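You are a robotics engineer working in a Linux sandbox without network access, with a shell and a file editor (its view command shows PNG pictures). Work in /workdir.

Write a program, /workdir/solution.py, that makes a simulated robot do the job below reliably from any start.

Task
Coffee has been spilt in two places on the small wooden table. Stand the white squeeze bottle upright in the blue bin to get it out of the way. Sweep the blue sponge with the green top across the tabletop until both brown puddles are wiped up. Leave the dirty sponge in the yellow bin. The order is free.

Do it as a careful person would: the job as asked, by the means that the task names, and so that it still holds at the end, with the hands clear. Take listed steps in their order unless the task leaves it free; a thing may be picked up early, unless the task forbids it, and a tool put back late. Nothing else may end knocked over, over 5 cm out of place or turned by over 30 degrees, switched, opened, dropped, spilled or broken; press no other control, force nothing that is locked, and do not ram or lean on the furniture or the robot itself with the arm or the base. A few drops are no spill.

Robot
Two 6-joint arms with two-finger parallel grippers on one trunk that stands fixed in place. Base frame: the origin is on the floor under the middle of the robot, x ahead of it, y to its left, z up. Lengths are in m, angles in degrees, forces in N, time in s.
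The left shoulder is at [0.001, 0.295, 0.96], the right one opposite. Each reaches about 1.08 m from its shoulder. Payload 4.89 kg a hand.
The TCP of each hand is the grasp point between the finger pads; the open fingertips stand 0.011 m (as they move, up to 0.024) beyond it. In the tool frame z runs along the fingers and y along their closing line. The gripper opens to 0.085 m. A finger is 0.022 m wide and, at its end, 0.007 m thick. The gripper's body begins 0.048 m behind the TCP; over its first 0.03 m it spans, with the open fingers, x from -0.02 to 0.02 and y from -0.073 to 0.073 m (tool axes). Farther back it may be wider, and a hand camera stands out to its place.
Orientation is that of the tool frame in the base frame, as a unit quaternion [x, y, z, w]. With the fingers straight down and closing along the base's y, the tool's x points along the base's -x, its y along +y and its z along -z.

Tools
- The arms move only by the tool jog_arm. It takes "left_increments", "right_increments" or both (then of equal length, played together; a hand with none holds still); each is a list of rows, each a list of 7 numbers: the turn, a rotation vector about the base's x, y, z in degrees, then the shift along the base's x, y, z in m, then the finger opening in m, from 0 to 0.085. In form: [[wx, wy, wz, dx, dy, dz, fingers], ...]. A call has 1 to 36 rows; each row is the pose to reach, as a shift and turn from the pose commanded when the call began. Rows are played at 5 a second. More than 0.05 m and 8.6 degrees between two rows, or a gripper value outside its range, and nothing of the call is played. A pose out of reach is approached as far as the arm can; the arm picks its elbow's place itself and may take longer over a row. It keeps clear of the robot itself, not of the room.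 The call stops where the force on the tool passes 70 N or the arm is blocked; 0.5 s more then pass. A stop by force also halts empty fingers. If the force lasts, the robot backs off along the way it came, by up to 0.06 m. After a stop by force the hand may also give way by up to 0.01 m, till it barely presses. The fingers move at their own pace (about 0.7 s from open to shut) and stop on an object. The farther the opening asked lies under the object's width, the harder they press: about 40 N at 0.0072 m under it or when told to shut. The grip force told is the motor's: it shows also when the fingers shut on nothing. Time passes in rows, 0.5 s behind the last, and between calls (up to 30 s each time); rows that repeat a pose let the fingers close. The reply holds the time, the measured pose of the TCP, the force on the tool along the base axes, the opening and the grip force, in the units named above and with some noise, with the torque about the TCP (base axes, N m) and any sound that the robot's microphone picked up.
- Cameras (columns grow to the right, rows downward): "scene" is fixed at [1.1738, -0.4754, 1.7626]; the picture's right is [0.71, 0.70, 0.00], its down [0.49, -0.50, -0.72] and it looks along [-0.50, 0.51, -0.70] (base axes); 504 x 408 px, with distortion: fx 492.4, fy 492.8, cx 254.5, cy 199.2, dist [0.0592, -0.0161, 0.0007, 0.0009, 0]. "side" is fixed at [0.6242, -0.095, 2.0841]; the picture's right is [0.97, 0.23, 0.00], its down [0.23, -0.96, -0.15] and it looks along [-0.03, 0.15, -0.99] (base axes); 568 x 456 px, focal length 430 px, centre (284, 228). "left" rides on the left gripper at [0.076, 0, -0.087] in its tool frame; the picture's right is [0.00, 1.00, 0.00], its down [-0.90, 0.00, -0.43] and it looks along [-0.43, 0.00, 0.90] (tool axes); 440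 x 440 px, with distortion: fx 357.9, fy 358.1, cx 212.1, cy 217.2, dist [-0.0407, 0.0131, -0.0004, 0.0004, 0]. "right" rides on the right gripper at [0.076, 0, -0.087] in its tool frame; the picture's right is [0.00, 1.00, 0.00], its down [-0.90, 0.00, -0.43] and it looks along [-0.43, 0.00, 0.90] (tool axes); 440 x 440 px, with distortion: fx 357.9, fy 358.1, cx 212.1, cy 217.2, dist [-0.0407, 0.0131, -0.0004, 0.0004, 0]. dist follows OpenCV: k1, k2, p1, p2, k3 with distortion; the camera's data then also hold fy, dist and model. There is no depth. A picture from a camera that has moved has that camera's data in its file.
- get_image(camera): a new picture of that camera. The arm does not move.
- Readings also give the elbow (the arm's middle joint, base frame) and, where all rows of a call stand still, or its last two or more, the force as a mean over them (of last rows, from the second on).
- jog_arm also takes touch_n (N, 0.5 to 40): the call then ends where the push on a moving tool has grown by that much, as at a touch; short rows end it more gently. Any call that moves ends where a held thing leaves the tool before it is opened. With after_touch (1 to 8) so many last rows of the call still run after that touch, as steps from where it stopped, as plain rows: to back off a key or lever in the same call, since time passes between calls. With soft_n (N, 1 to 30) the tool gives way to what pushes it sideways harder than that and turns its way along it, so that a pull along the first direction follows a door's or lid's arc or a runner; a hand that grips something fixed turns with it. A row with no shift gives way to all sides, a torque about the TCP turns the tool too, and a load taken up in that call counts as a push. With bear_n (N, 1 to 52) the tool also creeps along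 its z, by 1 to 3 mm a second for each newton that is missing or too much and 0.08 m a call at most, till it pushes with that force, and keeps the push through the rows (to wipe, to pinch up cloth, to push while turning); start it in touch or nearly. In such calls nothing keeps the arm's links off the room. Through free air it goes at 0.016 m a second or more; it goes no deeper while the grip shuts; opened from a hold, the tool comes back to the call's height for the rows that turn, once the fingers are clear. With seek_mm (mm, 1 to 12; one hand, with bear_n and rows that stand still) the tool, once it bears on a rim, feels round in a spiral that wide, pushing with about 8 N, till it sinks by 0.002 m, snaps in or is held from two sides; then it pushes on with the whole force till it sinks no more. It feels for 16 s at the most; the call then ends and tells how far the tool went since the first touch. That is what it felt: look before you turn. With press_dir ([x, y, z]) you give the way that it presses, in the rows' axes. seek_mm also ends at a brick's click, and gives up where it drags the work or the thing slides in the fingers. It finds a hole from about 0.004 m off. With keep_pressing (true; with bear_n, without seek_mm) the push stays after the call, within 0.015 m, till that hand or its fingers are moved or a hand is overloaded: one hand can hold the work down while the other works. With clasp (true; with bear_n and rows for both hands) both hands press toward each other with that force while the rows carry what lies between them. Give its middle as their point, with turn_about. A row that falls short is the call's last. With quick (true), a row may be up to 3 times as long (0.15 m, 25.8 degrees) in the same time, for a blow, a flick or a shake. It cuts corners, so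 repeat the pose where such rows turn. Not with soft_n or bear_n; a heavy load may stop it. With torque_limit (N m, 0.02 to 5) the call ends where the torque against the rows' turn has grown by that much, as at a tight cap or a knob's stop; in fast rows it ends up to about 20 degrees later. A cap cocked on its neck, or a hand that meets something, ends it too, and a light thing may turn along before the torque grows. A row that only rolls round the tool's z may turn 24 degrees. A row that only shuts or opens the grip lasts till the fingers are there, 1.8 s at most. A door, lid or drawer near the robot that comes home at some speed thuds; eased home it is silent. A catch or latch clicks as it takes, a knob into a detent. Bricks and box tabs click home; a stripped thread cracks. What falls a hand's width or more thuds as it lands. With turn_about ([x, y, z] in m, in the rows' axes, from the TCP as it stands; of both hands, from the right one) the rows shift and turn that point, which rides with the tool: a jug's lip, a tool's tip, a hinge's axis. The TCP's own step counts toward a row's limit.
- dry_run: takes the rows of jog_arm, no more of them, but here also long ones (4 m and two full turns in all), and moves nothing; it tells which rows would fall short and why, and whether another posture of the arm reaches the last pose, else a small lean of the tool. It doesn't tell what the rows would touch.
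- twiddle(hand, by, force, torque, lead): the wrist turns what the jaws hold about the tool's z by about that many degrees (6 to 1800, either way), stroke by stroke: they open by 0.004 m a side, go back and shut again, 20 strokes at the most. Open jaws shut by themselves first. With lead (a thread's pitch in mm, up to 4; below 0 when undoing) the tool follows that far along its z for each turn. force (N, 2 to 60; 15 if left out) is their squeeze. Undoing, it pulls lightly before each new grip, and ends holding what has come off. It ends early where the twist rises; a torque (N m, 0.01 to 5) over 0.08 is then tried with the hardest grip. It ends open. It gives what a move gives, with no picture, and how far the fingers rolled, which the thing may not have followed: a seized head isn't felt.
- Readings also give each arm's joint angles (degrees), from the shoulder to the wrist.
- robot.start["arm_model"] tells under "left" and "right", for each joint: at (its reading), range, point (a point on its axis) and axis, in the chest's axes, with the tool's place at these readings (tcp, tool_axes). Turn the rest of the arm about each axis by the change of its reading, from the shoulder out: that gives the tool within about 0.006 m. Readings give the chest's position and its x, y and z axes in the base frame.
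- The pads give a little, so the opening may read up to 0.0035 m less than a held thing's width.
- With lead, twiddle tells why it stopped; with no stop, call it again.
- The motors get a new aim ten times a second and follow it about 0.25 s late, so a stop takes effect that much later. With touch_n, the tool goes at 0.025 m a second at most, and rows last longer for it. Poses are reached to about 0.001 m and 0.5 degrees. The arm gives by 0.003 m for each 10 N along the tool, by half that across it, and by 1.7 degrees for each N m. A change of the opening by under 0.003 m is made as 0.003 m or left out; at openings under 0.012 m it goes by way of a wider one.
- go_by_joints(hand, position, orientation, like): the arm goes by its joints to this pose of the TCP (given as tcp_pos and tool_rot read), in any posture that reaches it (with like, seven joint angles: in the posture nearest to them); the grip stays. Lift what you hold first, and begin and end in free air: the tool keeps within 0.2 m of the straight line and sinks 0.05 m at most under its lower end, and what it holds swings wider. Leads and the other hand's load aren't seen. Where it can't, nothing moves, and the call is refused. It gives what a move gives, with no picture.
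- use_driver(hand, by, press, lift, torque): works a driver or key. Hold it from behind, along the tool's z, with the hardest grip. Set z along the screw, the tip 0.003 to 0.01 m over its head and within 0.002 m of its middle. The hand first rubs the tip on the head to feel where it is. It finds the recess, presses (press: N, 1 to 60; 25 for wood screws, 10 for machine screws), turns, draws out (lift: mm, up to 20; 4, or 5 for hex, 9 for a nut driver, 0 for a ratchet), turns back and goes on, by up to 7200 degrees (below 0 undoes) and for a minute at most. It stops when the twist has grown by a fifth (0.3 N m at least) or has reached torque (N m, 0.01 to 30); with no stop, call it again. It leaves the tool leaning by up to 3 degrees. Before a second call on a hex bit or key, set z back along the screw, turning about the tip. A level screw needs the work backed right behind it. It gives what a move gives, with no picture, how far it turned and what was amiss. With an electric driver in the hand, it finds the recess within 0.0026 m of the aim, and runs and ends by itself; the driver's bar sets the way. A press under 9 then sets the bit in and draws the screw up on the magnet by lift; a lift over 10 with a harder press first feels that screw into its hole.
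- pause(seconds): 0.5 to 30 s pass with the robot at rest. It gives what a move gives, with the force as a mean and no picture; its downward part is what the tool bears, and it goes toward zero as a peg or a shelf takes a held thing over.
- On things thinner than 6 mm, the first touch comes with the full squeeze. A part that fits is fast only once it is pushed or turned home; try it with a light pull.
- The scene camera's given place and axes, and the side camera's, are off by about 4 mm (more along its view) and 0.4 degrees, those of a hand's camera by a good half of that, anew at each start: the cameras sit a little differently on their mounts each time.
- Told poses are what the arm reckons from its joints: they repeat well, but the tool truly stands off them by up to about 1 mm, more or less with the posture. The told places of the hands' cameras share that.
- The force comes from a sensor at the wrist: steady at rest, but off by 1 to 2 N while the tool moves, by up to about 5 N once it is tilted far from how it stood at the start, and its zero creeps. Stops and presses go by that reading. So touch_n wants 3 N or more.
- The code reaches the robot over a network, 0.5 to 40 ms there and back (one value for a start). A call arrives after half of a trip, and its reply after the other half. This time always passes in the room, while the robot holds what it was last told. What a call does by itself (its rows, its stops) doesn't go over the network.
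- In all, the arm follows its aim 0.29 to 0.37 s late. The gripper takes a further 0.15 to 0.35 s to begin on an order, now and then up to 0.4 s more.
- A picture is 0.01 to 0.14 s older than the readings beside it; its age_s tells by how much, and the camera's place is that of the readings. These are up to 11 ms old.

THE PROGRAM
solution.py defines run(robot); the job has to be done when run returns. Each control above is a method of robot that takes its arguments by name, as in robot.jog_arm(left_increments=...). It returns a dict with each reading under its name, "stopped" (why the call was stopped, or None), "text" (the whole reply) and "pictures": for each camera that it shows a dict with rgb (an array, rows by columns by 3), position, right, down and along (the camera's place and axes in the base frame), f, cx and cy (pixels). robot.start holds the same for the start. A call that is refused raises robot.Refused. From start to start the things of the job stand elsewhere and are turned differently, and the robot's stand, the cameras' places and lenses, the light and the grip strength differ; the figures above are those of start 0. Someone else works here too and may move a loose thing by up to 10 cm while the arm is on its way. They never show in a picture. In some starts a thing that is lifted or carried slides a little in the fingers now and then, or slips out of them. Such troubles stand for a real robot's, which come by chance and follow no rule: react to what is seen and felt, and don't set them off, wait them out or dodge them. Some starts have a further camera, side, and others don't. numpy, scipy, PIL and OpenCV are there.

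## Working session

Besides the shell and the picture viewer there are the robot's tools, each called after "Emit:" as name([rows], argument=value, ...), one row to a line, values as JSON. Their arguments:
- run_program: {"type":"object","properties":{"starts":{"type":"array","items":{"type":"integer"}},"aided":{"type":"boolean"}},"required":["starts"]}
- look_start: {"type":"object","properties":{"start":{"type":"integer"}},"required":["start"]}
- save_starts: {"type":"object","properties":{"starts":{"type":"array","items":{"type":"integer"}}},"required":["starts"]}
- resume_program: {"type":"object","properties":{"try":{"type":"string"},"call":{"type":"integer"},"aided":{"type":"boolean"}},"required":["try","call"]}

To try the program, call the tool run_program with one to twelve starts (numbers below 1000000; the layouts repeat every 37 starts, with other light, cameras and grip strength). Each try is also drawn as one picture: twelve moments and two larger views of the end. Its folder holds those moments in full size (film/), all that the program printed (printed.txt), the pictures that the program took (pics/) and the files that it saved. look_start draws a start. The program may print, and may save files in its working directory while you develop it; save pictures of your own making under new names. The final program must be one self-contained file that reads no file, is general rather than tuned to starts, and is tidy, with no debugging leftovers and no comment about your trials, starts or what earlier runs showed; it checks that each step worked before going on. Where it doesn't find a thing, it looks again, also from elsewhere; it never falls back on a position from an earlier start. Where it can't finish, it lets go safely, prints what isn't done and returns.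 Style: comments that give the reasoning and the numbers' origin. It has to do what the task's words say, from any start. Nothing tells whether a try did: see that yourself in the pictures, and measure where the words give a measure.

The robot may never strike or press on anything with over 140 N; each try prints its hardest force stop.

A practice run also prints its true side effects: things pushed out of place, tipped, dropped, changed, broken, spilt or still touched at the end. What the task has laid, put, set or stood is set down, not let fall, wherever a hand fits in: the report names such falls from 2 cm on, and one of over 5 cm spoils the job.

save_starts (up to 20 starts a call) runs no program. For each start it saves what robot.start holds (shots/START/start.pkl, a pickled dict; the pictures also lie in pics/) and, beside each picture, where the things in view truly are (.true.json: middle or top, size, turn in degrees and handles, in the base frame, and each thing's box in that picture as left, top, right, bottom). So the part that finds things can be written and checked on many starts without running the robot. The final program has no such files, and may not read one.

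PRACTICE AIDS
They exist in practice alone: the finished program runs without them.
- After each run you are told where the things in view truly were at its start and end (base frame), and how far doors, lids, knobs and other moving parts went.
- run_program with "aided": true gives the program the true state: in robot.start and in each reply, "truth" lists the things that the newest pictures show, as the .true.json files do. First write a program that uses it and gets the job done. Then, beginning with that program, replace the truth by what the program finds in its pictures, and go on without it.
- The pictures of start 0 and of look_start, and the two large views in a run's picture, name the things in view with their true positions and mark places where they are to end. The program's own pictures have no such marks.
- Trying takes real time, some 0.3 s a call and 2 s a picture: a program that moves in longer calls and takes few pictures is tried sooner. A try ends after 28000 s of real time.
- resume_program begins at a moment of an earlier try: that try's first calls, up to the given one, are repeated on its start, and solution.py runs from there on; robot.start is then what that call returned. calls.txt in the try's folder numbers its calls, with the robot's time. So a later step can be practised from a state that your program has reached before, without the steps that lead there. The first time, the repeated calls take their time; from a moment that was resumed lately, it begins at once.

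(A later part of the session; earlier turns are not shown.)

View /workdir/dev/v.png

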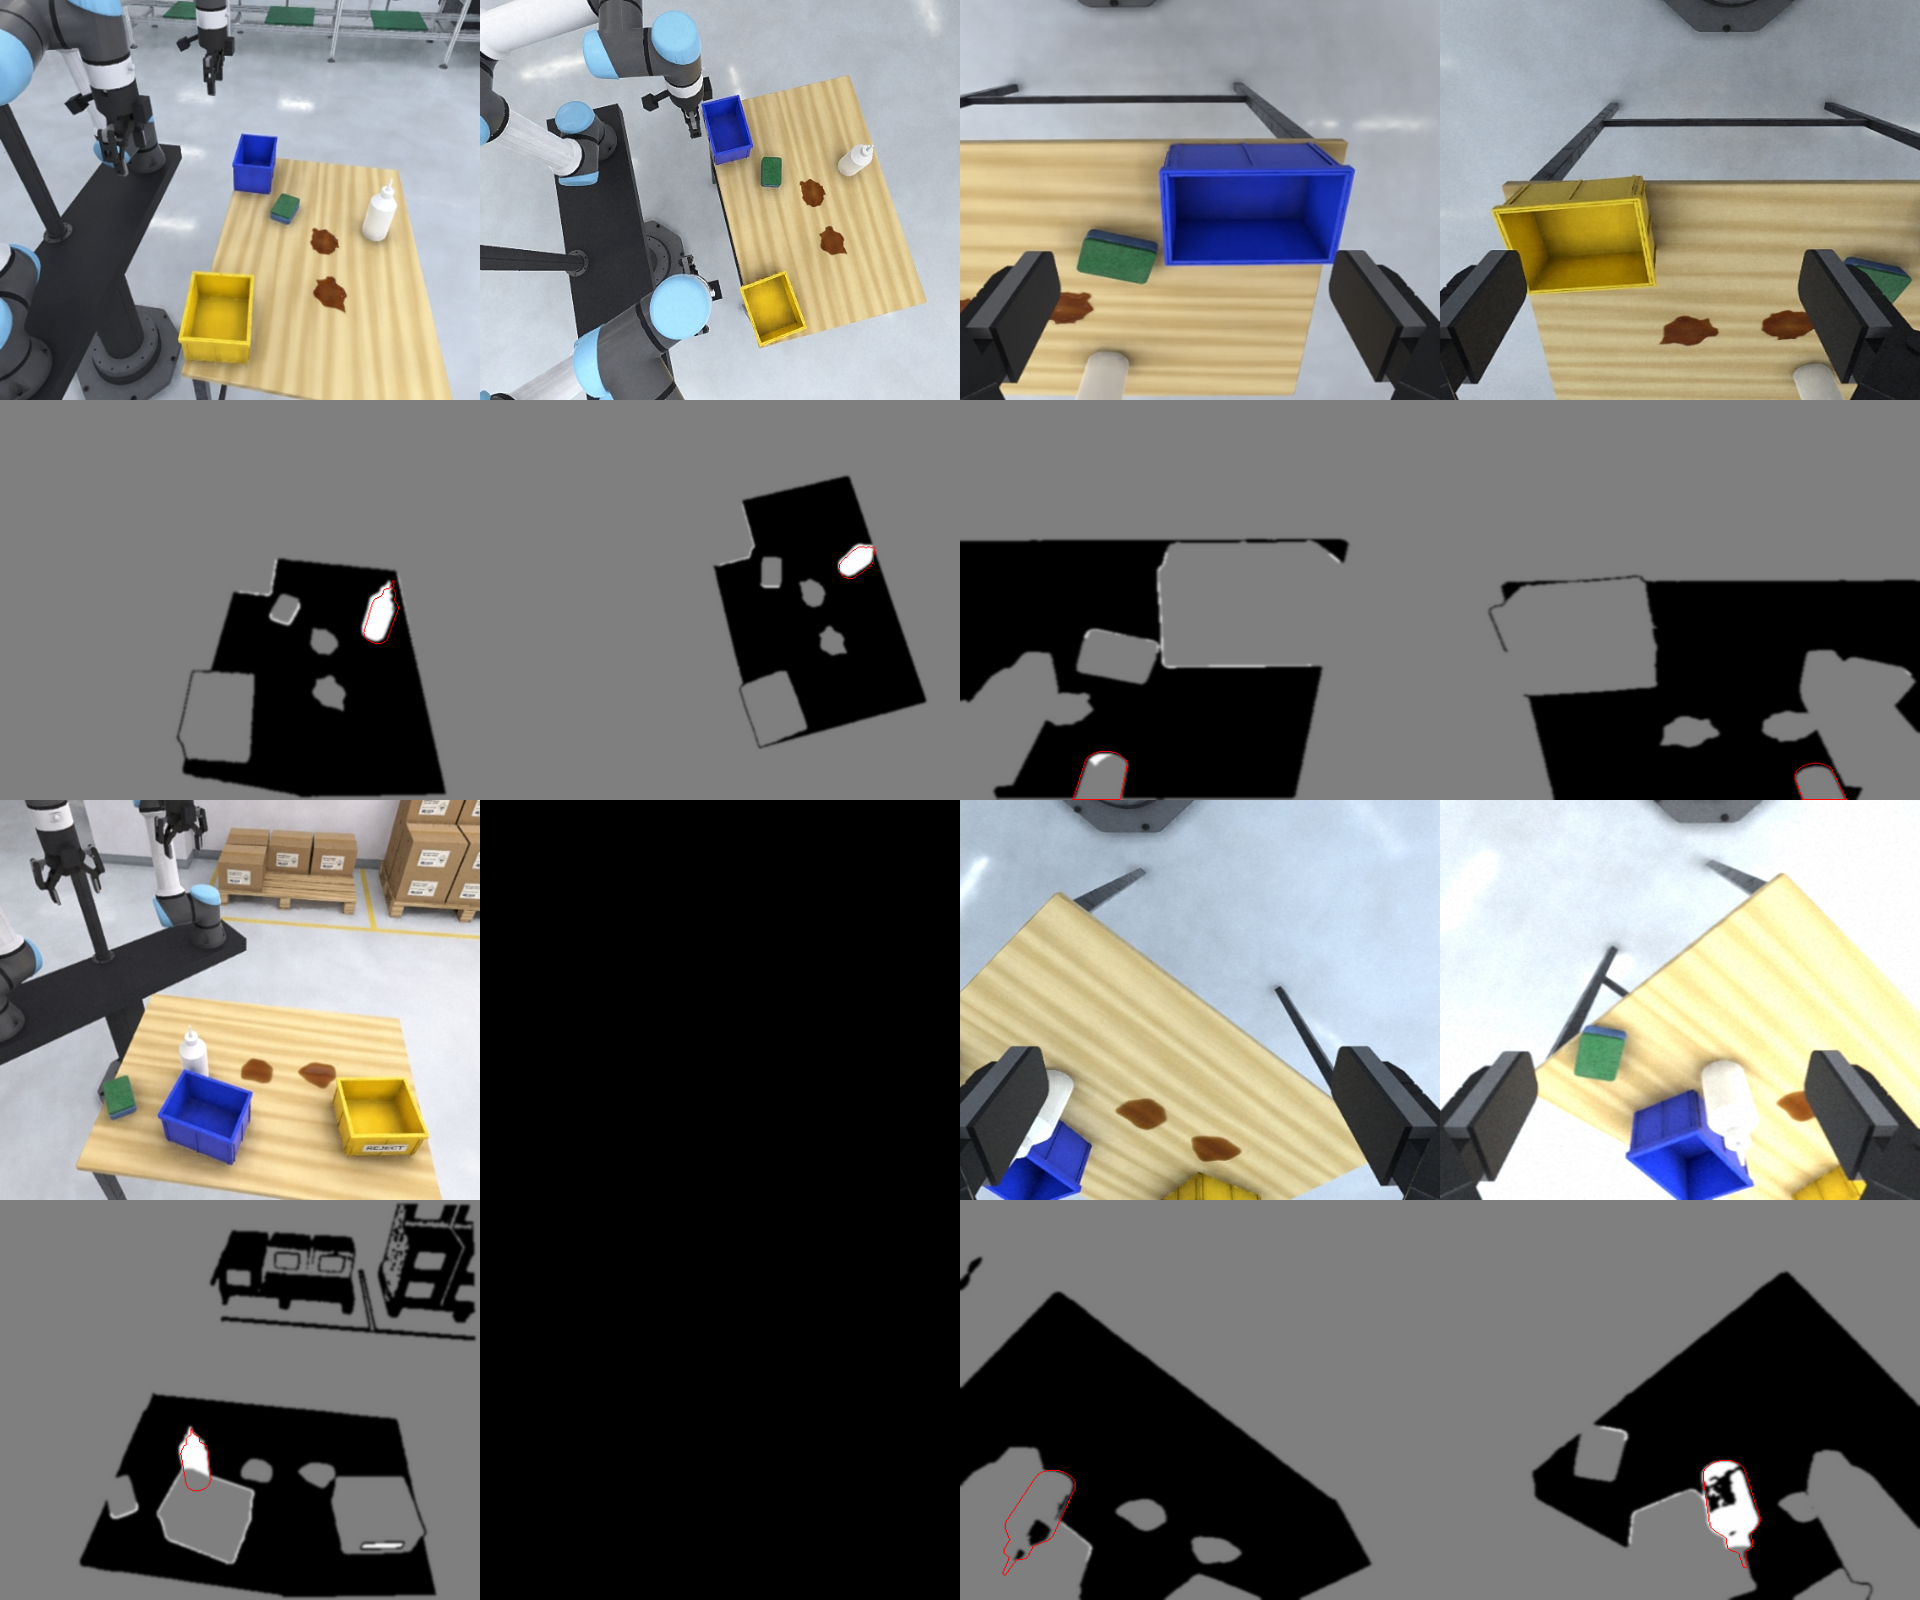

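```bash
cd /workdir/dev && wc -l *.py && cat a_head.py b_geom.py c_view.py
```

```text
    43 a_head.py
   379 b_geom.py
   147 c_view.py
    38 colors.py
    61 core0.py
   149 d_world.py
    23 e1.py
    46 e2.py
    28 e3.py
    34 e4.py
    31 e5.py
    30 e6.py
   374 e_hand.py
     8 ends.py
   508 f_job.py
     7 lib.py
    54 mkfake.py
    70 mock.py
    14 mont.py
    19 ov.py
     7 sheet.py
  1432 sol_013.py
    30 study1.py
    19 t_8.py
    40 t_fit.py
    17 t_miss.py
    17 t_ov.py
    13 t_pole.py
    17 t_self.py
    20 t_sl.py
    19 t_start.py
    24 t_twin.py
    22 t_vis.py
    16 t_w.py
     8 t_x1.py
    18 truth.py
    27 vis0.py
    35 x1.py
    32 x2.py
    20 x3.py
   121 z_fake.py
    70 z_log.py
  4087 total
"""Stand the bottle in the blue bin, wipe up both puddles, leave the sponge in the yellow bin.

Things are found by fitting their known shapes to colour evidence in the pictures.  Every move is
checked beforehand against the arm's reach and a solid model of hand, arm and things, because the
bins stand at the edge of the reach and are hardly wider than the hand.

Units are m, N and degrees.  A hand pose is (x, y, z, heading, lean, roll): heading is where the
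camera side of the upright hand faces, lean tips the fingers toward the heading (camera on top)
or, if negative, away from it (camera below), and roll turns the hand about the heading.
"""
import re
from contextlib import suppress
from typing import NamedTuple

import cv2
import numpy as np
from scipy import ndimage
from scipy.sparse.csgraph import dijkstra
from scipy.spatial import cKDTree
from scipy.spatial.transform import Rotation

# Sizes of the furniture and the things, measured in rectified close-ups.
TABLE_Z = 0.9
TABLE_SIZE = np.array([0.8, 0.56])
BLUE_SIZE = np.array([0.17, 0.12, 0.11])
YELLOW_SIZE = np.array([0.16, 0.14, 0.09])
BIN_WALL = 0.0045                  # walls and floor
BIN_LIP = 0.003                    # the rim and the ribs stand out by this much
SPONGE_SIZE = np.array([0.094, 0.064, 0.032])
# (height, radius) along the bottle: body, shoulder, cap, nozzle.
BOTTLE_PROFILE = [(0.0, 0.031), (0.004, 0.034), (0.118, 0.034), (0.143, 0.016), (0.164, 0.016),
                  (0.164, 0.0055), (0.2, 0.002)]
BOTTLE_RADIUS = 0.034
BOTTLE_SHOULDER = 0.145            # the pads feel the body's full width up to about here

OPEN = 0.085
UP = np.array([0.0, 0.0, 1.0])
HANDS = ("left", "right")


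class Trouble(Exception):
    """A step did not work out; the caller looks again and decides what is next."""


# ------------------------------------------------------------------------------------ geometry

def unit(v):
    return v / np.maximum(np.linalg.norm(v, axis=-1, keepdims=True), 1e-12)


def wrap(angle, period=360.0):
    return (angle + period / 2) % period - period / 2


def level(azimuth):
    """Level unit vector(s) at this azimuth."""
    a = np.radians(azimuth)
    return np.stack([np.cos(a), np.sin(a), np.zeros_like(a)], -1)


def azimuth_of(v):
    return np.degrees(np.arctan2(v[..., 1], v[..., 0]))


def grid(*axes):
    """All combinations of the axes' values, one per row."""
    return np.stack(np.meshgrid(*axes, indexing="ij"), -1).reshape(-1, len(axes)).astype(float)


def tool_axes(pose):
    """Rotation matrices of hand poses; their columns are the tool's x, y and z."""
    pose = np.asarray(pose, float)
    ahead = level(pose[..., 3])
    lean, roll = np.radians(pose[..., 4:5]), np.radians(pose[..., 5:6])
    up = UP * np.cos(roll) + np.cross(ahead, UP) * np.sin(roll)
    x = ahead * np.cos(lean) + up * np.sin(lean)
    z = ahead * np.sin(lean) - up * np.cos(lean)
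    return np.stack([x, np.cross(z, x), z], -1)


def pose_of(position, axes, near):
    """The pose with these tool axes whose angles lie nearest to those of the pose `near`."""
    pose = np.concatenate([position, near[3:]]).astype(float)
    for _ in range(6):                             # Newton steps on the three angles
        now = tool_axes(pose)
        miss = Rotation.from_matrix(axes @ now.T).as_rotvec(degrees=True)
        turns = np.stack([UP, now[:, 1], level(pose[3])], 1)
        pose[3:] += np.linalg.lstsq(turns, miss, rcond=1e-2)[0]
    return pose


def shifted(pose, shift):
    """Pose(s) moved by a vector, not turned."""
    shift = np.asarray(shift, float)
    return pose + np.concatenate([shift, np.zeros_like(shift)], -1)


def effort(a, b):
    """How far apart two poses are, in m; 400 degrees of turning count as much as a metre."""
    return np.linalg.norm((b - a) * [1, 1, 1, 0.0025, 0.0025, 0.0025], axis=-1)


def sample(path, step=0.006, turn=2.5):
    """Poses along straight legs between the path's poses, without the first one."""
    legs = []
    for a, b in zip(path[:-1], path[1:]):
        n = max(np.linalg.norm((b - a)[:3]) / step, np.abs((b - a)[3:]).sum() / turn, 1)
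        legs.append(np.linspace(a, b, int(np.ceil(n - 1e-6)) + 1)[1:])
    return np.concatenate(legs)


def box_skin(low, high, gap=0.009):
    """Points on a box's surface; the gap is under a bin wall's thickness plus two margins."""
    points = grid(*[np.linspace(a, b, int(np.ceil((b - a) / gap)) + 1) for a, b in zip(low, high)])
    return points[(np.isclose(points, low) | np.isclose(points, high)).any(1)]


def balls(points, radius=0.0):
    return np.column_stack([points, np.broadcast_to(radius, len(points))])


def corner_distance(*excess):
    """Signed distance from a solid, given how far a point lies beyond each of its face pairs."""
    outside = np.sqrt(sum(np.maximum(e, 0) ** 2 for e in excess))
    return outside + np.minimum(np.maximum.reduce(excess), 0)


def fingertip(opening):
    """How far the tips stand beyond the TCP: the linkage swings them forward as it shuts."""
    return np.interp(opening, [0, 0.036, 0.05, 0.062, 0.075, OPEN],
                     [0.0245, 0.023, 0.021, 0.0186, 0.0148, 0.011])


def hand_balls(opening):
    """The hand as rows (x, y, z, radius) in the tool frame, after pictures from the other hand."""
    tip, half = fingertip(opening), opening / 2
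    knuckle = np.array([0, half + 0.031, tip - 0.046])
    top = np.array([0, 0.068, np.interp(opening, [0, 0.055, OPEN], [-0.066, -0.079, -0.089])])
    root = np.array([0, half + 0.011, tip - 0.042])
    finger = [box_skin([-0.011, half, tip - 0.038], [0.011, half + 0.007, tip], 0.011),
              box_skin([-0.008, half + 0.007, tip - 0.038], [0.008, half + 0.013, tip - 0.007],
                       0.016)]
    for a, b, width in ((root, knuckle, 0.014), (knuckle, top, 0.014),
                        (top, np.array([0, 0.035, -0.1]), 0.014),
                        (root, np.array([0, 0.02, -0.07]), 0.02)):
        line = np.linspace(a, b, int(np.linalg.norm(b - a) / 0.009) + 2)
        finger += [line + [x, 0, 0] for x in np.linspace(-width, width, 4)]
    finger = np.concatenate(finger)
    rigid = [box_skin([-0.02, -0.02, -0.1], [0.02, 0.02, -0.048], 0.013),        # palm
             box_skin([-0.056, -0.016, -0.122], [-0.034, 0.016, -0.082], 0.011)]  # box at the back
    ring = 0.038 * level(np.arange(0, 360, 20.0))
    rigid += [ring - [0, 0, depth] for depth in (0.099, 0.112)]
    camera = [[0.081, y, -0.098, 0.019] for y in (-0.006, 0.006)] + [[0.053, 0, -0.113, 0.012]]
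    flange = [[0, 0, -depth, 0.04] for depth in np.arange(0.13, 0.22, 0.02)]
    return np.concatenate([balls(np.concatenate([finger, finger * [1, -1, 1]] + rigid)),
                           camera, flange])


UPPER_ARM_BALLS = 11               # the first two tubes in Arm.solve


class Arm:
    """Closed-form kinematics, with the link lengths taken from the robot's own model."""

    def __init__(self, start, hand):
        model = start["arm_model"][hand]
        point, axis = np.array(model["point"]), np.array(model["axis"])
        self.side = 1.0 if hand == "left" else -1.0    # the arms mirror each other
        self.base = point[0] + start["chest position"]
        self.upper = np.linalg.norm(np.cross(point[3] - point[1], axis[1]))
        self.fore = np.linalg.norm(np.cross(point[4] - point[3], axis[1]))
        self.inset = abs((point[1] - point[0]) @ axis[1])
        self.offset = abs((point[6] - point[0]) @ axis[1])
        self.wrist = abs((point[6] - point[4]) @ axis[5])
        self.tool = abs((model["tcp"] - point[5]) @ axis[6])
        self.low, self.high = (np.array(model["range"])[[0, 1, 3, 4, 5, 6]] + [3, -3]).T
        self.low[1] = -42                          # farther back, the elbow can meet the mast
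        self.low[2], self.low[4] = 10, 20          # near straight, elbow or wrist has to race
        self.high[4] = 142                         # beyond, the hand can meet its own forearm

    def solve(self, poses):
        """Joint angles (elbow up, wrist ahead, as at the start) and the links as balls."""
        axes = tool_axes(poses)
        x, z = axes[..., 0], axes[..., 2]
        centre = poses[:, :3] - self.tool * z - self.base
        radius = np.maximum(np.hypot(centre[:, 0], centre[:, 1]), self.offset)
        pan = azimuth_of(centre) + self.side * np.degrees(np.arcsin(self.offset / radius))
        out, across = level(pan), level(pan + 90)
        link = unit(np.cross(z, across))
        end = centre - self.wrist * link
        reach, height = (end * out).sum(1), end[:, 2]
        bend = np.arccos(np.clip((reach ** 2 + height ** 2 - self.upper ** 2 - self.fore ** 2)
                                 / (2 * self.upper * self.fore), -1, 1))
        lift = np.arctan2(reach, height) - np.arctan2(self.fore * np.sin(bend),
                                                      self.upper + self.fore * np.cos(bend))
        pitch = lift + bend + np.arctan2(link[:, 2], (link * out).sum(1))
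        yaw = np.pi / 2 + self.side * np.arcsin(np.clip((z * across).sum(1), -1, 1))
        spin = self.side * np.arctan2((np.cross(link, x) * z).sum(1), -(link * x).sum(1))
        joints = np.column_stack([-self.side * pan, np.degrees([lift, bend, pitch, yaw, spin]).T])

        inward = -self.side * across
        elbow = self.upper * (out * np.sin(lift)[:, None] + UP * np.cos(lift)[:, None])
        # The links meet things sooner than their looks suggest: the forearm's end touches 67 mm
        # from its axis and the upper arm at 83 mm.  The radii add 7 mm for the model's error.
        tubes = [(self.inset * inward, elbow + self.inset * inward, 0.09, 8),
                 (elbow + 0.1 * inward, elbow, 0.074, 3),
                 (elbow, end - self.offset * inward, 0.074, 11),
                 (end - (self.offset + 0.02) * inward, end, 0.058, 6),
                 (end - 0.025 * link, centre, 0.058, 5),
                 (centre - 0.025 * z, centre + 0.02 * z, 0.058, 2)]
        points = np.concatenate([np.linspace(a, b, n, axis=1) for a, b, _, n in tubes], 1)
        radii = np.concatenate([[r] * n for _, _, r, n in tubes])
        return joints, points + self.base, radii

    def within(self, joints):
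        return ((joints >= self.low) & (joints <= self.high)).all(1)

    def reaches(self, poses):
        return self.within(self.solve(poses)[0])

    def unwound(self, poses):
        """The same poses, with headings counted the way the wrist has to turn to get there."""
        poses = np.array(poses, float)
        joints = self.solve(poses)[0]
        natural = 180 + self.side * (joints[:, 5] - joints[:, 0])
        poses[:, 3] = natural + wrap(poses[:, 3] - natural)
        return poses


def slab(size, heights, chamfer=0.0):
    """Corners of an upright box, with its four upright edges cut off by the chamfer."""
    signs = grid([-1, 1], [-1, 1])
    plan = [sign * (size[:2] / 2 - cut) for sign in signs for cut in np.eye(2) * chamfer]
    return np.array([[x, y, z] for x, y in np.unique(plan, axis=0) for z in heights])


def rings(profile):
    """Points round the z axis at each (height, radius)."""
    return np.concatenate([r * level(np.arange(0, 360, 15.0)) + z * UP for z, r in profile])


def thing_axes(places):
    return Rotation.from_euler("ZY", places[..., 3:], degrees=True).as_matrix()


class Thing:
    """A solid at a place (x, y, z, yaw, pitch); `outline` lists the corners of its convex parts."""

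    def __init__(self, place):
        self.place = np.array(place, float)
        self.at = self.place[:3]
        self.yaw, self.pitch = self.place[3:]
        self.axes = thing_axes(self.place)

    def local(self, points):
        """Coordinates in the thing's own frame, as three arrays."""
        inner = (points.reshape(-1, 3) - self.at).astype(np.float32)
        return (self.axes.T.astype(np.float32) @ inner.T).reshape((3,) + points.shape[:-1])

    def world(self, points):
        return self.at + np.asarray(points) @ self.axes.T

    def foot(self):
        return np.array([*self.at[:2], TABLE_Z])

    def corners(self):
        return self.world(np.concatenate(self.outline))

    def same_place(self, other):
        """Whether two fits differ by no more than those from two partly hidden views may."""
        return cKDTree(self.corners()).query(other.corners())[0].max() < 0.008

    def room(self, points):
        """How far points lie inside the table's edge or a bin's walls, seen from above."""
        x, y, _ = self.local(points)
        return np.minimum(self.inner[0] - np.abs(x), self.inner[1] - np.abs(y))

    @staticmethod
    def rest_height(pitch):
        return TABLE_Z


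class Table(Thing):
    """Placed by the middle of its top."""
    outline = [slab(TABLE_SIZE, [0, -0.02])]
    inner = TABLE_SIZE / 2
    stances = grid(np.arange(0, 180, 15), [0])         # the yaws and pitches to search through

    def distance(self, points):
        x, y, z = self.local(points)
        length, width = self.inner.tolist()
        return corner_distance(np.abs(x) - length, np.abs(y) - width, z)


class Bin(Thing):
    """Placed by the middle of its foot, x along its length."""
    stances = Table.stances

    def distance(self, points):
        x, y, z = self.local(points)
        length, width, height = self.size.tolist()
        x, y = np.abs(x) - length / 2, np.abs(y) - width / 2
        hollow = np.minimum(-np.maximum(x, y) - BIN_WALL, z - BIN_WALL)
        block = corner_distance(x - BIN_LIP, y - BIN_LIP, z - height)
        return np.where(hollow > 0, np.hypot(hollow, np.maximum(z - height, 0)), block)

    def lift_for(self, points, radii, margin):
        """How far each set of balls has to rise to keep a margin from the rim and the floor."""
        room, reach = self.room(points), radii + margin
        over_wall = (room < reach) & (room > -BIN_WALL - BIN_LIP - reach)
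        ground = TABLE_Z + np.where(over_wall, self.size[2], BIN_WALL)
        return (ground + reach - points[..., 2]).max(-1)


class BlueBin(Bin):
    size = BLUE_SIZE
    outline = [slab(size, [0, size[2]]), slab(size + 2 * BIN_LIP, size[2] - np.array([0, 0.01]))]
    inner = size[:2] / 2 - BIN_WALL


class YellowBin(Bin):
    size = YELLOW_SIZE
    outline = [slab(size, [0, size[2]]), slab(size + 2 * BIN_LIP, size[2] - np.array([0, 0.01]))]
    inner = size[:2] / 2 - BIN_WALL


class Sponge(Thing):
    """Placed by its middle, x along its length."""
    outline = [slab(SPONGE_SIZE, SPONGE_SIZE[2] * np.array([-0.5, 0.5]), 0.005)]
    stances = Table.stances

    def distance(self, points):
        return corner_distance(*[np.abs(c) - s / 2
                                 for c, s in zip(self.local(points), SPONGE_SIZE.tolist())])

    def skin(self):
        return balls(self.world(box_skin(-SPONGE_SIZE / 2, SPONGE_SIZE / 2, 0.011)))

    def grasps(self, grip):
        """Hand poses that take it across its width, from either end."""
        return grip.poses(self.foot(), self.yaw + np.array([0, 180]))

    @staticmethod
    def rest_height(pitch):
        return TABLE_Z + SPONGE_SIZE[2] / 2


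class Bottle(Thing):
    """Placed by the middle of its foot, z toward the nozzle; a pitch of 90 is lying."""
    outline = [rings(BOTTLE_PROFILE[a:b]) for a, b in ((0, 4), (3, 5), (5, 7))]
    stances = np.vstack([[0, 0], grid(np.arange(0, 360, 20), [40, 90])])

    def distance(self, points):
        x, y, z = self.local(points)
        r = np.hypot(x, y)
        return np.minimum.reduce([corner_distance(r - radius, z - top, -z) for radius, top in
                                  ((BOTTLE_RADIUS, BOTTLE_SHOULDER), (0.016, 0.164), (0.005, 0.2))])

    def skin(self):
        foot = rings([(0, BOTTLE_RADIUS), (0, 0.022), (0, 0.01), (0.012, BOTTLE_RADIUS)])
        heights = np.arange(BOTTLE_RADIUS, 0.2, 0.01)
        core = balls(self.world(np.outer(heights, UP)), np.interp(heights, *zip(*BOTTLE_PROFILE)))
        return np.concatenate([balls(self.world(foot)), core])

    def upright(self):
        return abs(self.pitch) < 10

    def grasps(self, grip):
        """Hand poses all round it; if it lies or leans, the two that are tilted along with it."""
        if self.upright():
            return grip.poses(self.foot(), np.arange(0, 360, 10.0))
        poses = grip.poses(np.zeros(3), np.array([0.0, 180]))
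        turns = [[self.yaw, -self.pitch, 0], [self.yaw, self.pitch, 0]]
        return np.column_stack([self.world(poses[:, :3]), poses[:, 3:] + turns])

    @staticmethod
    def rest_height(pitch):
        return TABLE_Z + BOTTLE_RADIUS * np.abs(np.sin(np.radians(pitch)))


KINDS = {"table": Table, "blue": BlueBin, "yellow": YellowBin, "bottle": Bottle, "sponge": Sponge}


def in_hand(skin, pose):
    """A thing's balls in the frame of the hand that grips it at this pose."""
    return balls((skin[:, :3] - pose[:3]) @ tool_axes(pose), skin[:, 3])


def carried(part, poses):
    """World points of balls that are fixed to the hand, for each pose."""
    return poses[:, None, :3] + part[:, :3] @ tool_axes(poses).transpose(0, 2, 1)


class Grip(NamedTuple):
    """How a thing is taken: the hand's lean, and the TCP's place from the middle of its foot."""
    lean: float
    height: float
    back: float
    opening: float

    def poses(self, feet, headings):
        """Hand poses for each pair of a foot's place and a heading."""
        at = feet + self.height * UP - self.back * level(headings)
        return np.column_stack([at, headings, 0 * headings + self.lean, 0 * headings])

    def load(self, name):
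        """The thing as balls in the frame of the hand that holds it."""
        pose = self.poses(TABLE_Z * UP, np.zeros(1))[0]
        kind = KINDS[name]
        return in_hand(kind([0, 0, kind.rest_height(0), 0, 0]).skin(), pose)

    def body(self, name):
        """Hand and load together; the bottle keeps the fingers at its own width."""
        width = 2 * BOTTLE_RADIUS if name == "bottle" else self.opening
        return np.concatenate([hand_balls(width), self.load(name)])

    def settled(self, name):
        """Once shut: the fingers swing forward as they squeeze, and push the sponge 11 mm along."""
        push = 0.011 if name == "sponge" else 0
        lean = np.radians(self.lean)
        return self._replace(height=self.height + push * np.cos(lean),
                             back=self.back + push * np.sin(lean))


# ------------------------------------------------------------------------------------- pictures

def chroma(rgb):
    """Log ratios red/green and green/blue: they hardly change with brightness or shade."""
    logs = np.log(rgb + 6)                             # the 6 tames the grain in dark pixels
    return logs[..., :2] - logs[..., 1:]


def colour_cast(picture):
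    """A camera's tint, read off the grey floor, which is the least yellow of the bright areas."""
    rgb = cv2.blur(picture["rgb"].astype(np.float32), (3, 3))
    tints = chroma(rgb)[(rgb.min(2) > 80) & (rgb.max(2) < 250)]
    tints = tints[(np.abs(tints) < 0.17).all(1)]
    return np.median(tints, 0) if len(tints) > 5000 else np.zeros(2)


class View:
    """One undistorted picture, with its pixels sorted by colour."""

    def __init__(self, picture, cast):
        self.position = np.array(picture["position"])
        self.axes = np.array([picture[k] for k in ("right", "down", "along")])
        self.focal = np.array([picture["f"], picture.get("fy", picture["f"])])
        self.centre = np.array([picture["cx"], picture["cy"]])
        lens = np.vstack([np.column_stack([np.diag(self.focal), self.centre]), [0, 0, 1]])
        rgb = cv2.undistort(picture["rgb"], lens, np.array(picture.get("dist", [0.0] * 5)))
        rgb = cv2.GaussianBlur(rgb.astype(np.float32), (0, 0), 0.7)
        self.shape = rgb.shape[:2]
        # Typical (red, yellow): white (0, 0), wood (0.1, 0.38), coffee (0.7, 0.9), yellow bin
        # (0.2, 2), blue bin (-0.2, -1.2), sponge (-0.6, 0.4) on top and (-0.25, -0.27) below.
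        # The limits lie between these.  Overexposed wood pales, so there a trace of yellow counts.
        red, yellow = np.moveaxis(chroma(rgb) - cast, -1, 0)
        warm = yellow > np.interp(rgb[..., 1], [225, 250], [0.2, 0.07])
        lit = rgb.max(2) > 30
        self.blue = lit & (yellow < -0.5)
        self.yellow = lit & (yellow > 0.68) & (red < 0.4) & (yellow > 0.45 + 1.2 * red)
        self.green = lit & (red < -0.15) & ~self.blue & ~self.yellow
        self.brown = lit & warm & (red > 0.235) & (yellow < 0.45 + 1.2 * red)
        self.wood = warm & (rgb.max(2) > 60) & (red > -0.05) & (yellow < 0.58) & ~self.brown
        self.white = ~warm & (rgb.min(2) > 70) & (yellow > -0.15) & (np.abs(red) < 0.15)
        self.bluish = yellow < 0.1
        self.backdrop = self.wood | self.brown | self.blue | self.yellow   # never a thing in hand
        self.ground = None

    def project(self, points):
        """Pixel places and depths of points."""
        inner = (points - self.position) @ self.axes.T
        depth = inner[..., 2]
        rays = inner[..., :2] / np.maximum(depth, 0.005)[..., None]
        return rays * self.focal + self.centre, depth

    def room(self, table):
        """How far inside the table's edge each pixel's ray meets the plane of its top."""
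        if self.ground is None:
            pixels = grid(np.arange(self.shape[0]), np.arange(self.shape[1]))[:, ::-1]
            rays = balls((pixels - self.centre) / self.focal, 1.0) @ self.axes
            length = (self.position[2] - TABLE_Z) / np.maximum(-rays[:, 2:], 1e-3)
            self.ground = (self.position + rays * length).reshape(self.shape + (3,))
        return table.room(self.ground)

    def rule_out(self, mask):
        self.white &= ~mask
        self.green &= ~(mask & self.bluish)

    def area(self, thing):
        """How many pixels a thing would cover if the picture had no edge."""
        pixels = self.project(thing.corners())[0].astype(np.float32)
        return cv2.contourArea(cv2.convexHull(pixels)) + 1

    def discs(self, spheres):
        """The pixels that these balls cover."""
        mask = np.zeros(self.shape, np.uint8)
        pixels, depth = self.project(spheres[:, :3])
        for pixel, z, radius in zip(pixels.astype(int).tolist(), depth, spheres[:, 3]):
            if z > radius + 0.015:
                cv2.circle(mask, pixel, int(self.focal[0] * radius / z) + 1, 1, -1)
        return mask > 0

    def silhouettes(self, kind, places):
        """For each place of a thing: the window of the picture that it touches, and its mask."""
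        axes = thing_axes(places).transpose(0, 2, 1)
        parts = [self.project(places[:, None, :3] + part @ axes)[0].clip(-3000, 3000)
                 for part in kind.outline]
        every = np.concatenate(parts, 1)
        lows = every.min(1).clip(0, self.shape[::-1]).astype(int)
        highs = (every.max(1) + 2).clip(0, self.shape[::-1]).astype(int)
        parts = [(16 * (part - lows[:, None])).astype(np.int32) for part in parts]
        for i, ((left, top), (right, bottom)) in enumerate(zip(lows.tolist(), highs.tolist())):
            mask = np.zeros((bottom - top, right - left), np.uint8)
            for part in parts if mask.size else []:
                cv2.fillConvexPoly(mask, cv2.convexHull(part[i]), 1, shift=4)
            yield np.s_[top:bottom, left:right], mask

    def covered(self, thing):
        """The pixels that a thing covers."""
        whole = np.zeros(self.shape, bool)
        window, mask = next(self.silhouettes(type(thing), thing.place[None]))
        whole[window] = mask
        return whole

    def total(self, image, kind, places):
        """The sum of an image over the thing's silhouette, for each place."""
        return np.array([np.vdot(image[window], mask) if mask.size else 0.0
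                         for window, mask in self.silhouettes(kind, places)])


def climb(score, kind, place, step):
    """Pattern search over x, y and yaw (and pitch, unless upright), down to 0.4 mm."""
    tilted = [-1, 0, 1] if place[4] else [0]
    turns = [0] if kind is Bottle and not place[4] else [-1, 0, 1]
    moves = grid([-1, 0, 1], [-1, 0, 1], [0], turns, tilted)
    moves = moves[np.argsort(np.abs(moves).sum(1))][:19]       # staying put comes first
    degrees = 150 if kind is Table else 600                    # per m: moves the far corners alike
    while step > 0.0004:
        places = place + moves * step * [1, 1, 1, degrees, degrees]
        places[:, 2] += kind.rest_height(places[:, 4]) - kind.rest_height(place[4])
        scores = score(places)
        best = scores.argmax()
        place, step = places[best], step if best else step / 2
    return scores[best], place


def refine(score, kind, place, step):
    """The best place near by; the almost square yellow bin is also tried a quarter turn round."""
    best, place = climb(score, kind, place, step)
    if kind is YellowBin:
        rival, turned = climb(score, kind, place + [0, 0, 0, 90, 0], 0.004)
        if rival > 1.01 * abs(best):
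            return rival, turned
    return best, place


def search(score, kind, spots):
    """The best place of a thing whose middle stands near one of the spots."""
    def standing(middles, stances):
        places = np.array([[*m[:2], 0, *s] for m in middles for s in stances])
        places[:, :3] -= thing_axes(places) @ np.concatenate(kind.outline).mean(0)
        places[:, 2] = kind.rest_height(places[:, 4])
        return places

    rough = score(standing(spots, kind.stances[:1]))
    places = standing(spots[np.argsort(-rough)[:12]], kind.stances)
    seeds = np.vstack([places[np.argsort(-score(places))[:3]],
                       standing(spots[[rough.argmax()]], kind.stances[:1])])
    return max((refine(score, kind, seed, 0.014) for seed in seeds), key=lambda fit: fit[0])[1]
```

```bash
cd /workdir/dev && cat d_world.py
```

```text
# ---------------------------------------------------------------------------------------- world

CELL = 0.0025                      # pitch of the coffee map: two to three pixels of a close look
CLOSE = 0.5                        # only the hands' cameras come this near to the table


class Known(dict):
    """The things whose places are known, by name."""

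    def __missing__(self, name):
        raise Trouble(f"the {name}{' bin' * issubclass(KINDS[name], Bin)} is nowhere to be seen")


class World:
    """What the cameras have shown of the table, the things on it and the coffee."""

    def __init__(self, robot):
        self.robot = robot
        self.hands = [Hand(self, name) for name in HANDS]
        self.hands[0].other, self.hands[1].other = self.hands[::-1]
        pictures = robot.start["pictures"]
        self.casts = {camera: colour_cast(picture) for camera, picture in pictures.items()}
        self.things, self.bias = Known(), {}
        self.take_in(pictures)

    def look(self, *hands):
        """Take pictures with the fixed cameras and those of the given hands, and take them in."""
        cameras = [c for c in self.casts if c not in HANDS] + [hand.name for hand in hands]
        if self.stale or not self.views.keys() >= set(cameras):
            self.take_in({c: self.robot.get_image(camera=c)["pictures"][c] for c in cameras})
        for hand in hands:
            hand.check_seat(self.views[hand.name])

    def take_in(self, pictures):
        self.views = {c: View(picture, self.casts[c]) for c, picture in pictures.items()}
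        self.stale, self.seen = False, set()
        # The robot is grey with light blue caps: it could pass for the bottle or the sponge.
        robot = np.concatenate([hand.shadow() for hand in self.hands])
        for view in self.views.values():
            view.rule_out(view.discs(robot))
        if "table" not in self.things:
            self.locate("table", grid(np.arange(0.3, 1.1, 0.08), np.arange(-0.64, 0.65, 0.08)))
            if "table" not in self.things:
                return
            self.lay_out_map()
        held = [hand.load for hand in self.hands]
        for name in ("blue", "yellow", "bottle", "sponge"):
            if name not in held:
                self.locate(name, self.cells[::12, ::12].reshape(-1, 3))
        for view in self.views.values():
            self.map_coffee(view)

    def evidence(self, view, name):
        """Per pixel: 1 for the thing's colour, -1 for its backdrop, 0 for what may hide it."""
        if name == "table":
            signs = 1.0 * (view.wood | view.brown) - view.white
        elif name == "bottle":                 # as white as the floor, so its backdrop has to tell
            backdrop = view.room(self.things["table"]) > 0.012
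            if "blue" in self.things:
                backdrop |= ndimage.binary_erosion(view.covered(self.things["blue"]), iterations=3)
            signs = 1.0 * (view.white & backdrop) - view.wood
        else:
            floor = view.white & (view.room(self.things["table"]) < 0)
            if "bottle" in self.things:
                floor &= ~view.covered(self.things["bottle"])
            colour = {"blue": view.blue, "yellow": view.yellow, "sponge": view.green}[name]
            signs = 1.0 * colour - (view.wood | floor)
        # The blur centres an outline that is a pixel too large or too small.
        return cv2.GaussianBlur(signs.astype(np.float32), (0, 0), 1.2)

    def locate(self, name, spots):
        """Fit a thing to the newest views; forget it if it is plainly gone and nowhere else."""
        kind, known = KINDS[name], self.things.get(name)
        signs = {camera: self.evidence(view, name) for camera, view in self.views.items()}

        def total(camera, image, places):
            return self.views[camera].total(image, kind, places + self.bias.get((camera, name), 0))

        def score(places):
            # Seen from one side, a bottle that lies along the line of sight looks like a standing
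            # one, so it has to fit clearly better.
            return (sum(total(camera, image, places) for camera, image in signs.items())
                    * np.where(places[:, 4] == 0, 1, 0.85))

        def count(place, sign):
            """Per camera, the pixels in the outline that speak for (1) or against (-1) a place."""
            return np.array([total(camera, 1.0 * (sign * image > 0.4), place[None])[0]
                             for camera, image in signs.items()])

        def share(place, sign=1):
            return count(place, sign) / [view.area(kind(place)) for view in self.views.values()]

        def fits(place, least=0.2):
            return share(place).max() > least and count(place, 1).sum() > 3 * count(place, -1).sum()

        place = refine(score, kind, known.place, 0.004)[1] if known else None
        bare = share(known.place, -1).max() if known else 1
        if not known or not fits(place, 0.7):
            found = search(score, kind, spots)
            # What is merely hidden has not moved, unless most of it shows somewhere else.
            if not known or (fits(found, 0.2 if bare > 0.2 else 0.6)
                             and score(found[None]) > 1.1 * score(place[None])):
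                place = found
        if not fits(place):
            if known and bare > 0.5:
                del self.things[name]
            return
        self.seen.add(name)
        shares = dict(zip(self.views, share(place)))
        close = any(shares[camera] > 0.55 and np.linalg.norm(view.position - place[:3]) < CLOSE
                    for camera, view in self.views.items())
        if known and not close and score(known.place[None]) > 0.88 * score(place[None]):
            return                                     # unmoved: keep what a better view gave
        self.things[name] = kind(place)
        if close or not known:
            # A fixed camera is up to 15 mm off, but always by the same amount.  Noted here, that
            # lets it follow the thing later, when the hand is full.
            for camera, view in self.views.items():
                if camera not in HANDS and shares[camera] > 0.6:
                    image = signs[camera]
                    own = climb(lambda places: view.total(image, kind, places), kind, place, 0.004)
                    self.bias[camera, name] = (own[1] - place) * [1, 1, 0, 1, 0]

    def lay_out_map(self):
        axes = [np.arange(-half, half, CELL) for half in Table.inner]
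        self.cells = self.things["table"].world(grid(*axes, [0])).reshape(*map(len, axes), 3)
        self.coffee = np.zeros(self.cells.shape[:2], bool)
        self.seen_from = np.full(self.cells.shape[:2], np.inf)

    def map_coffee(self, view):
        """Each cell of the table top keeps the verdict of the nearest view that showed it."""
        hidden = view.yellow.copy()                    # its shaded edges can look brown
        for name, thing in self.things.items():
            if name != "table":
                hidden |= view.covered(thing)
        bare = (view.wood | view.brown) & ~ndimage.binary_dilation(hidden, iterations=3)
        pixels = view.project(self.cells)[0].astype(np.float32)
        verdicts = bare * (1 + view.brown).astype(np.uint8)        # 0 unseen, 1 dry, 2 coffee
        verdict = cv2.remap(verdicts, pixels, None, cv2.INTER_NEAREST)
        distance = np.linalg.norm(self.cells - view.position, axis=-1)
        better = (verdict > 0) & (distance < self.seen_from)
        self.coffee[better], self.seen_from[better] = verdict[better] == 2, distance[better]

    def uncovered(self):
        """The cells that no thing stands on."""
        return np.all([thing.distance(self.cells) > 0.004
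                       for name, thing in self.things.items() if name != "table"], axis=0)
```

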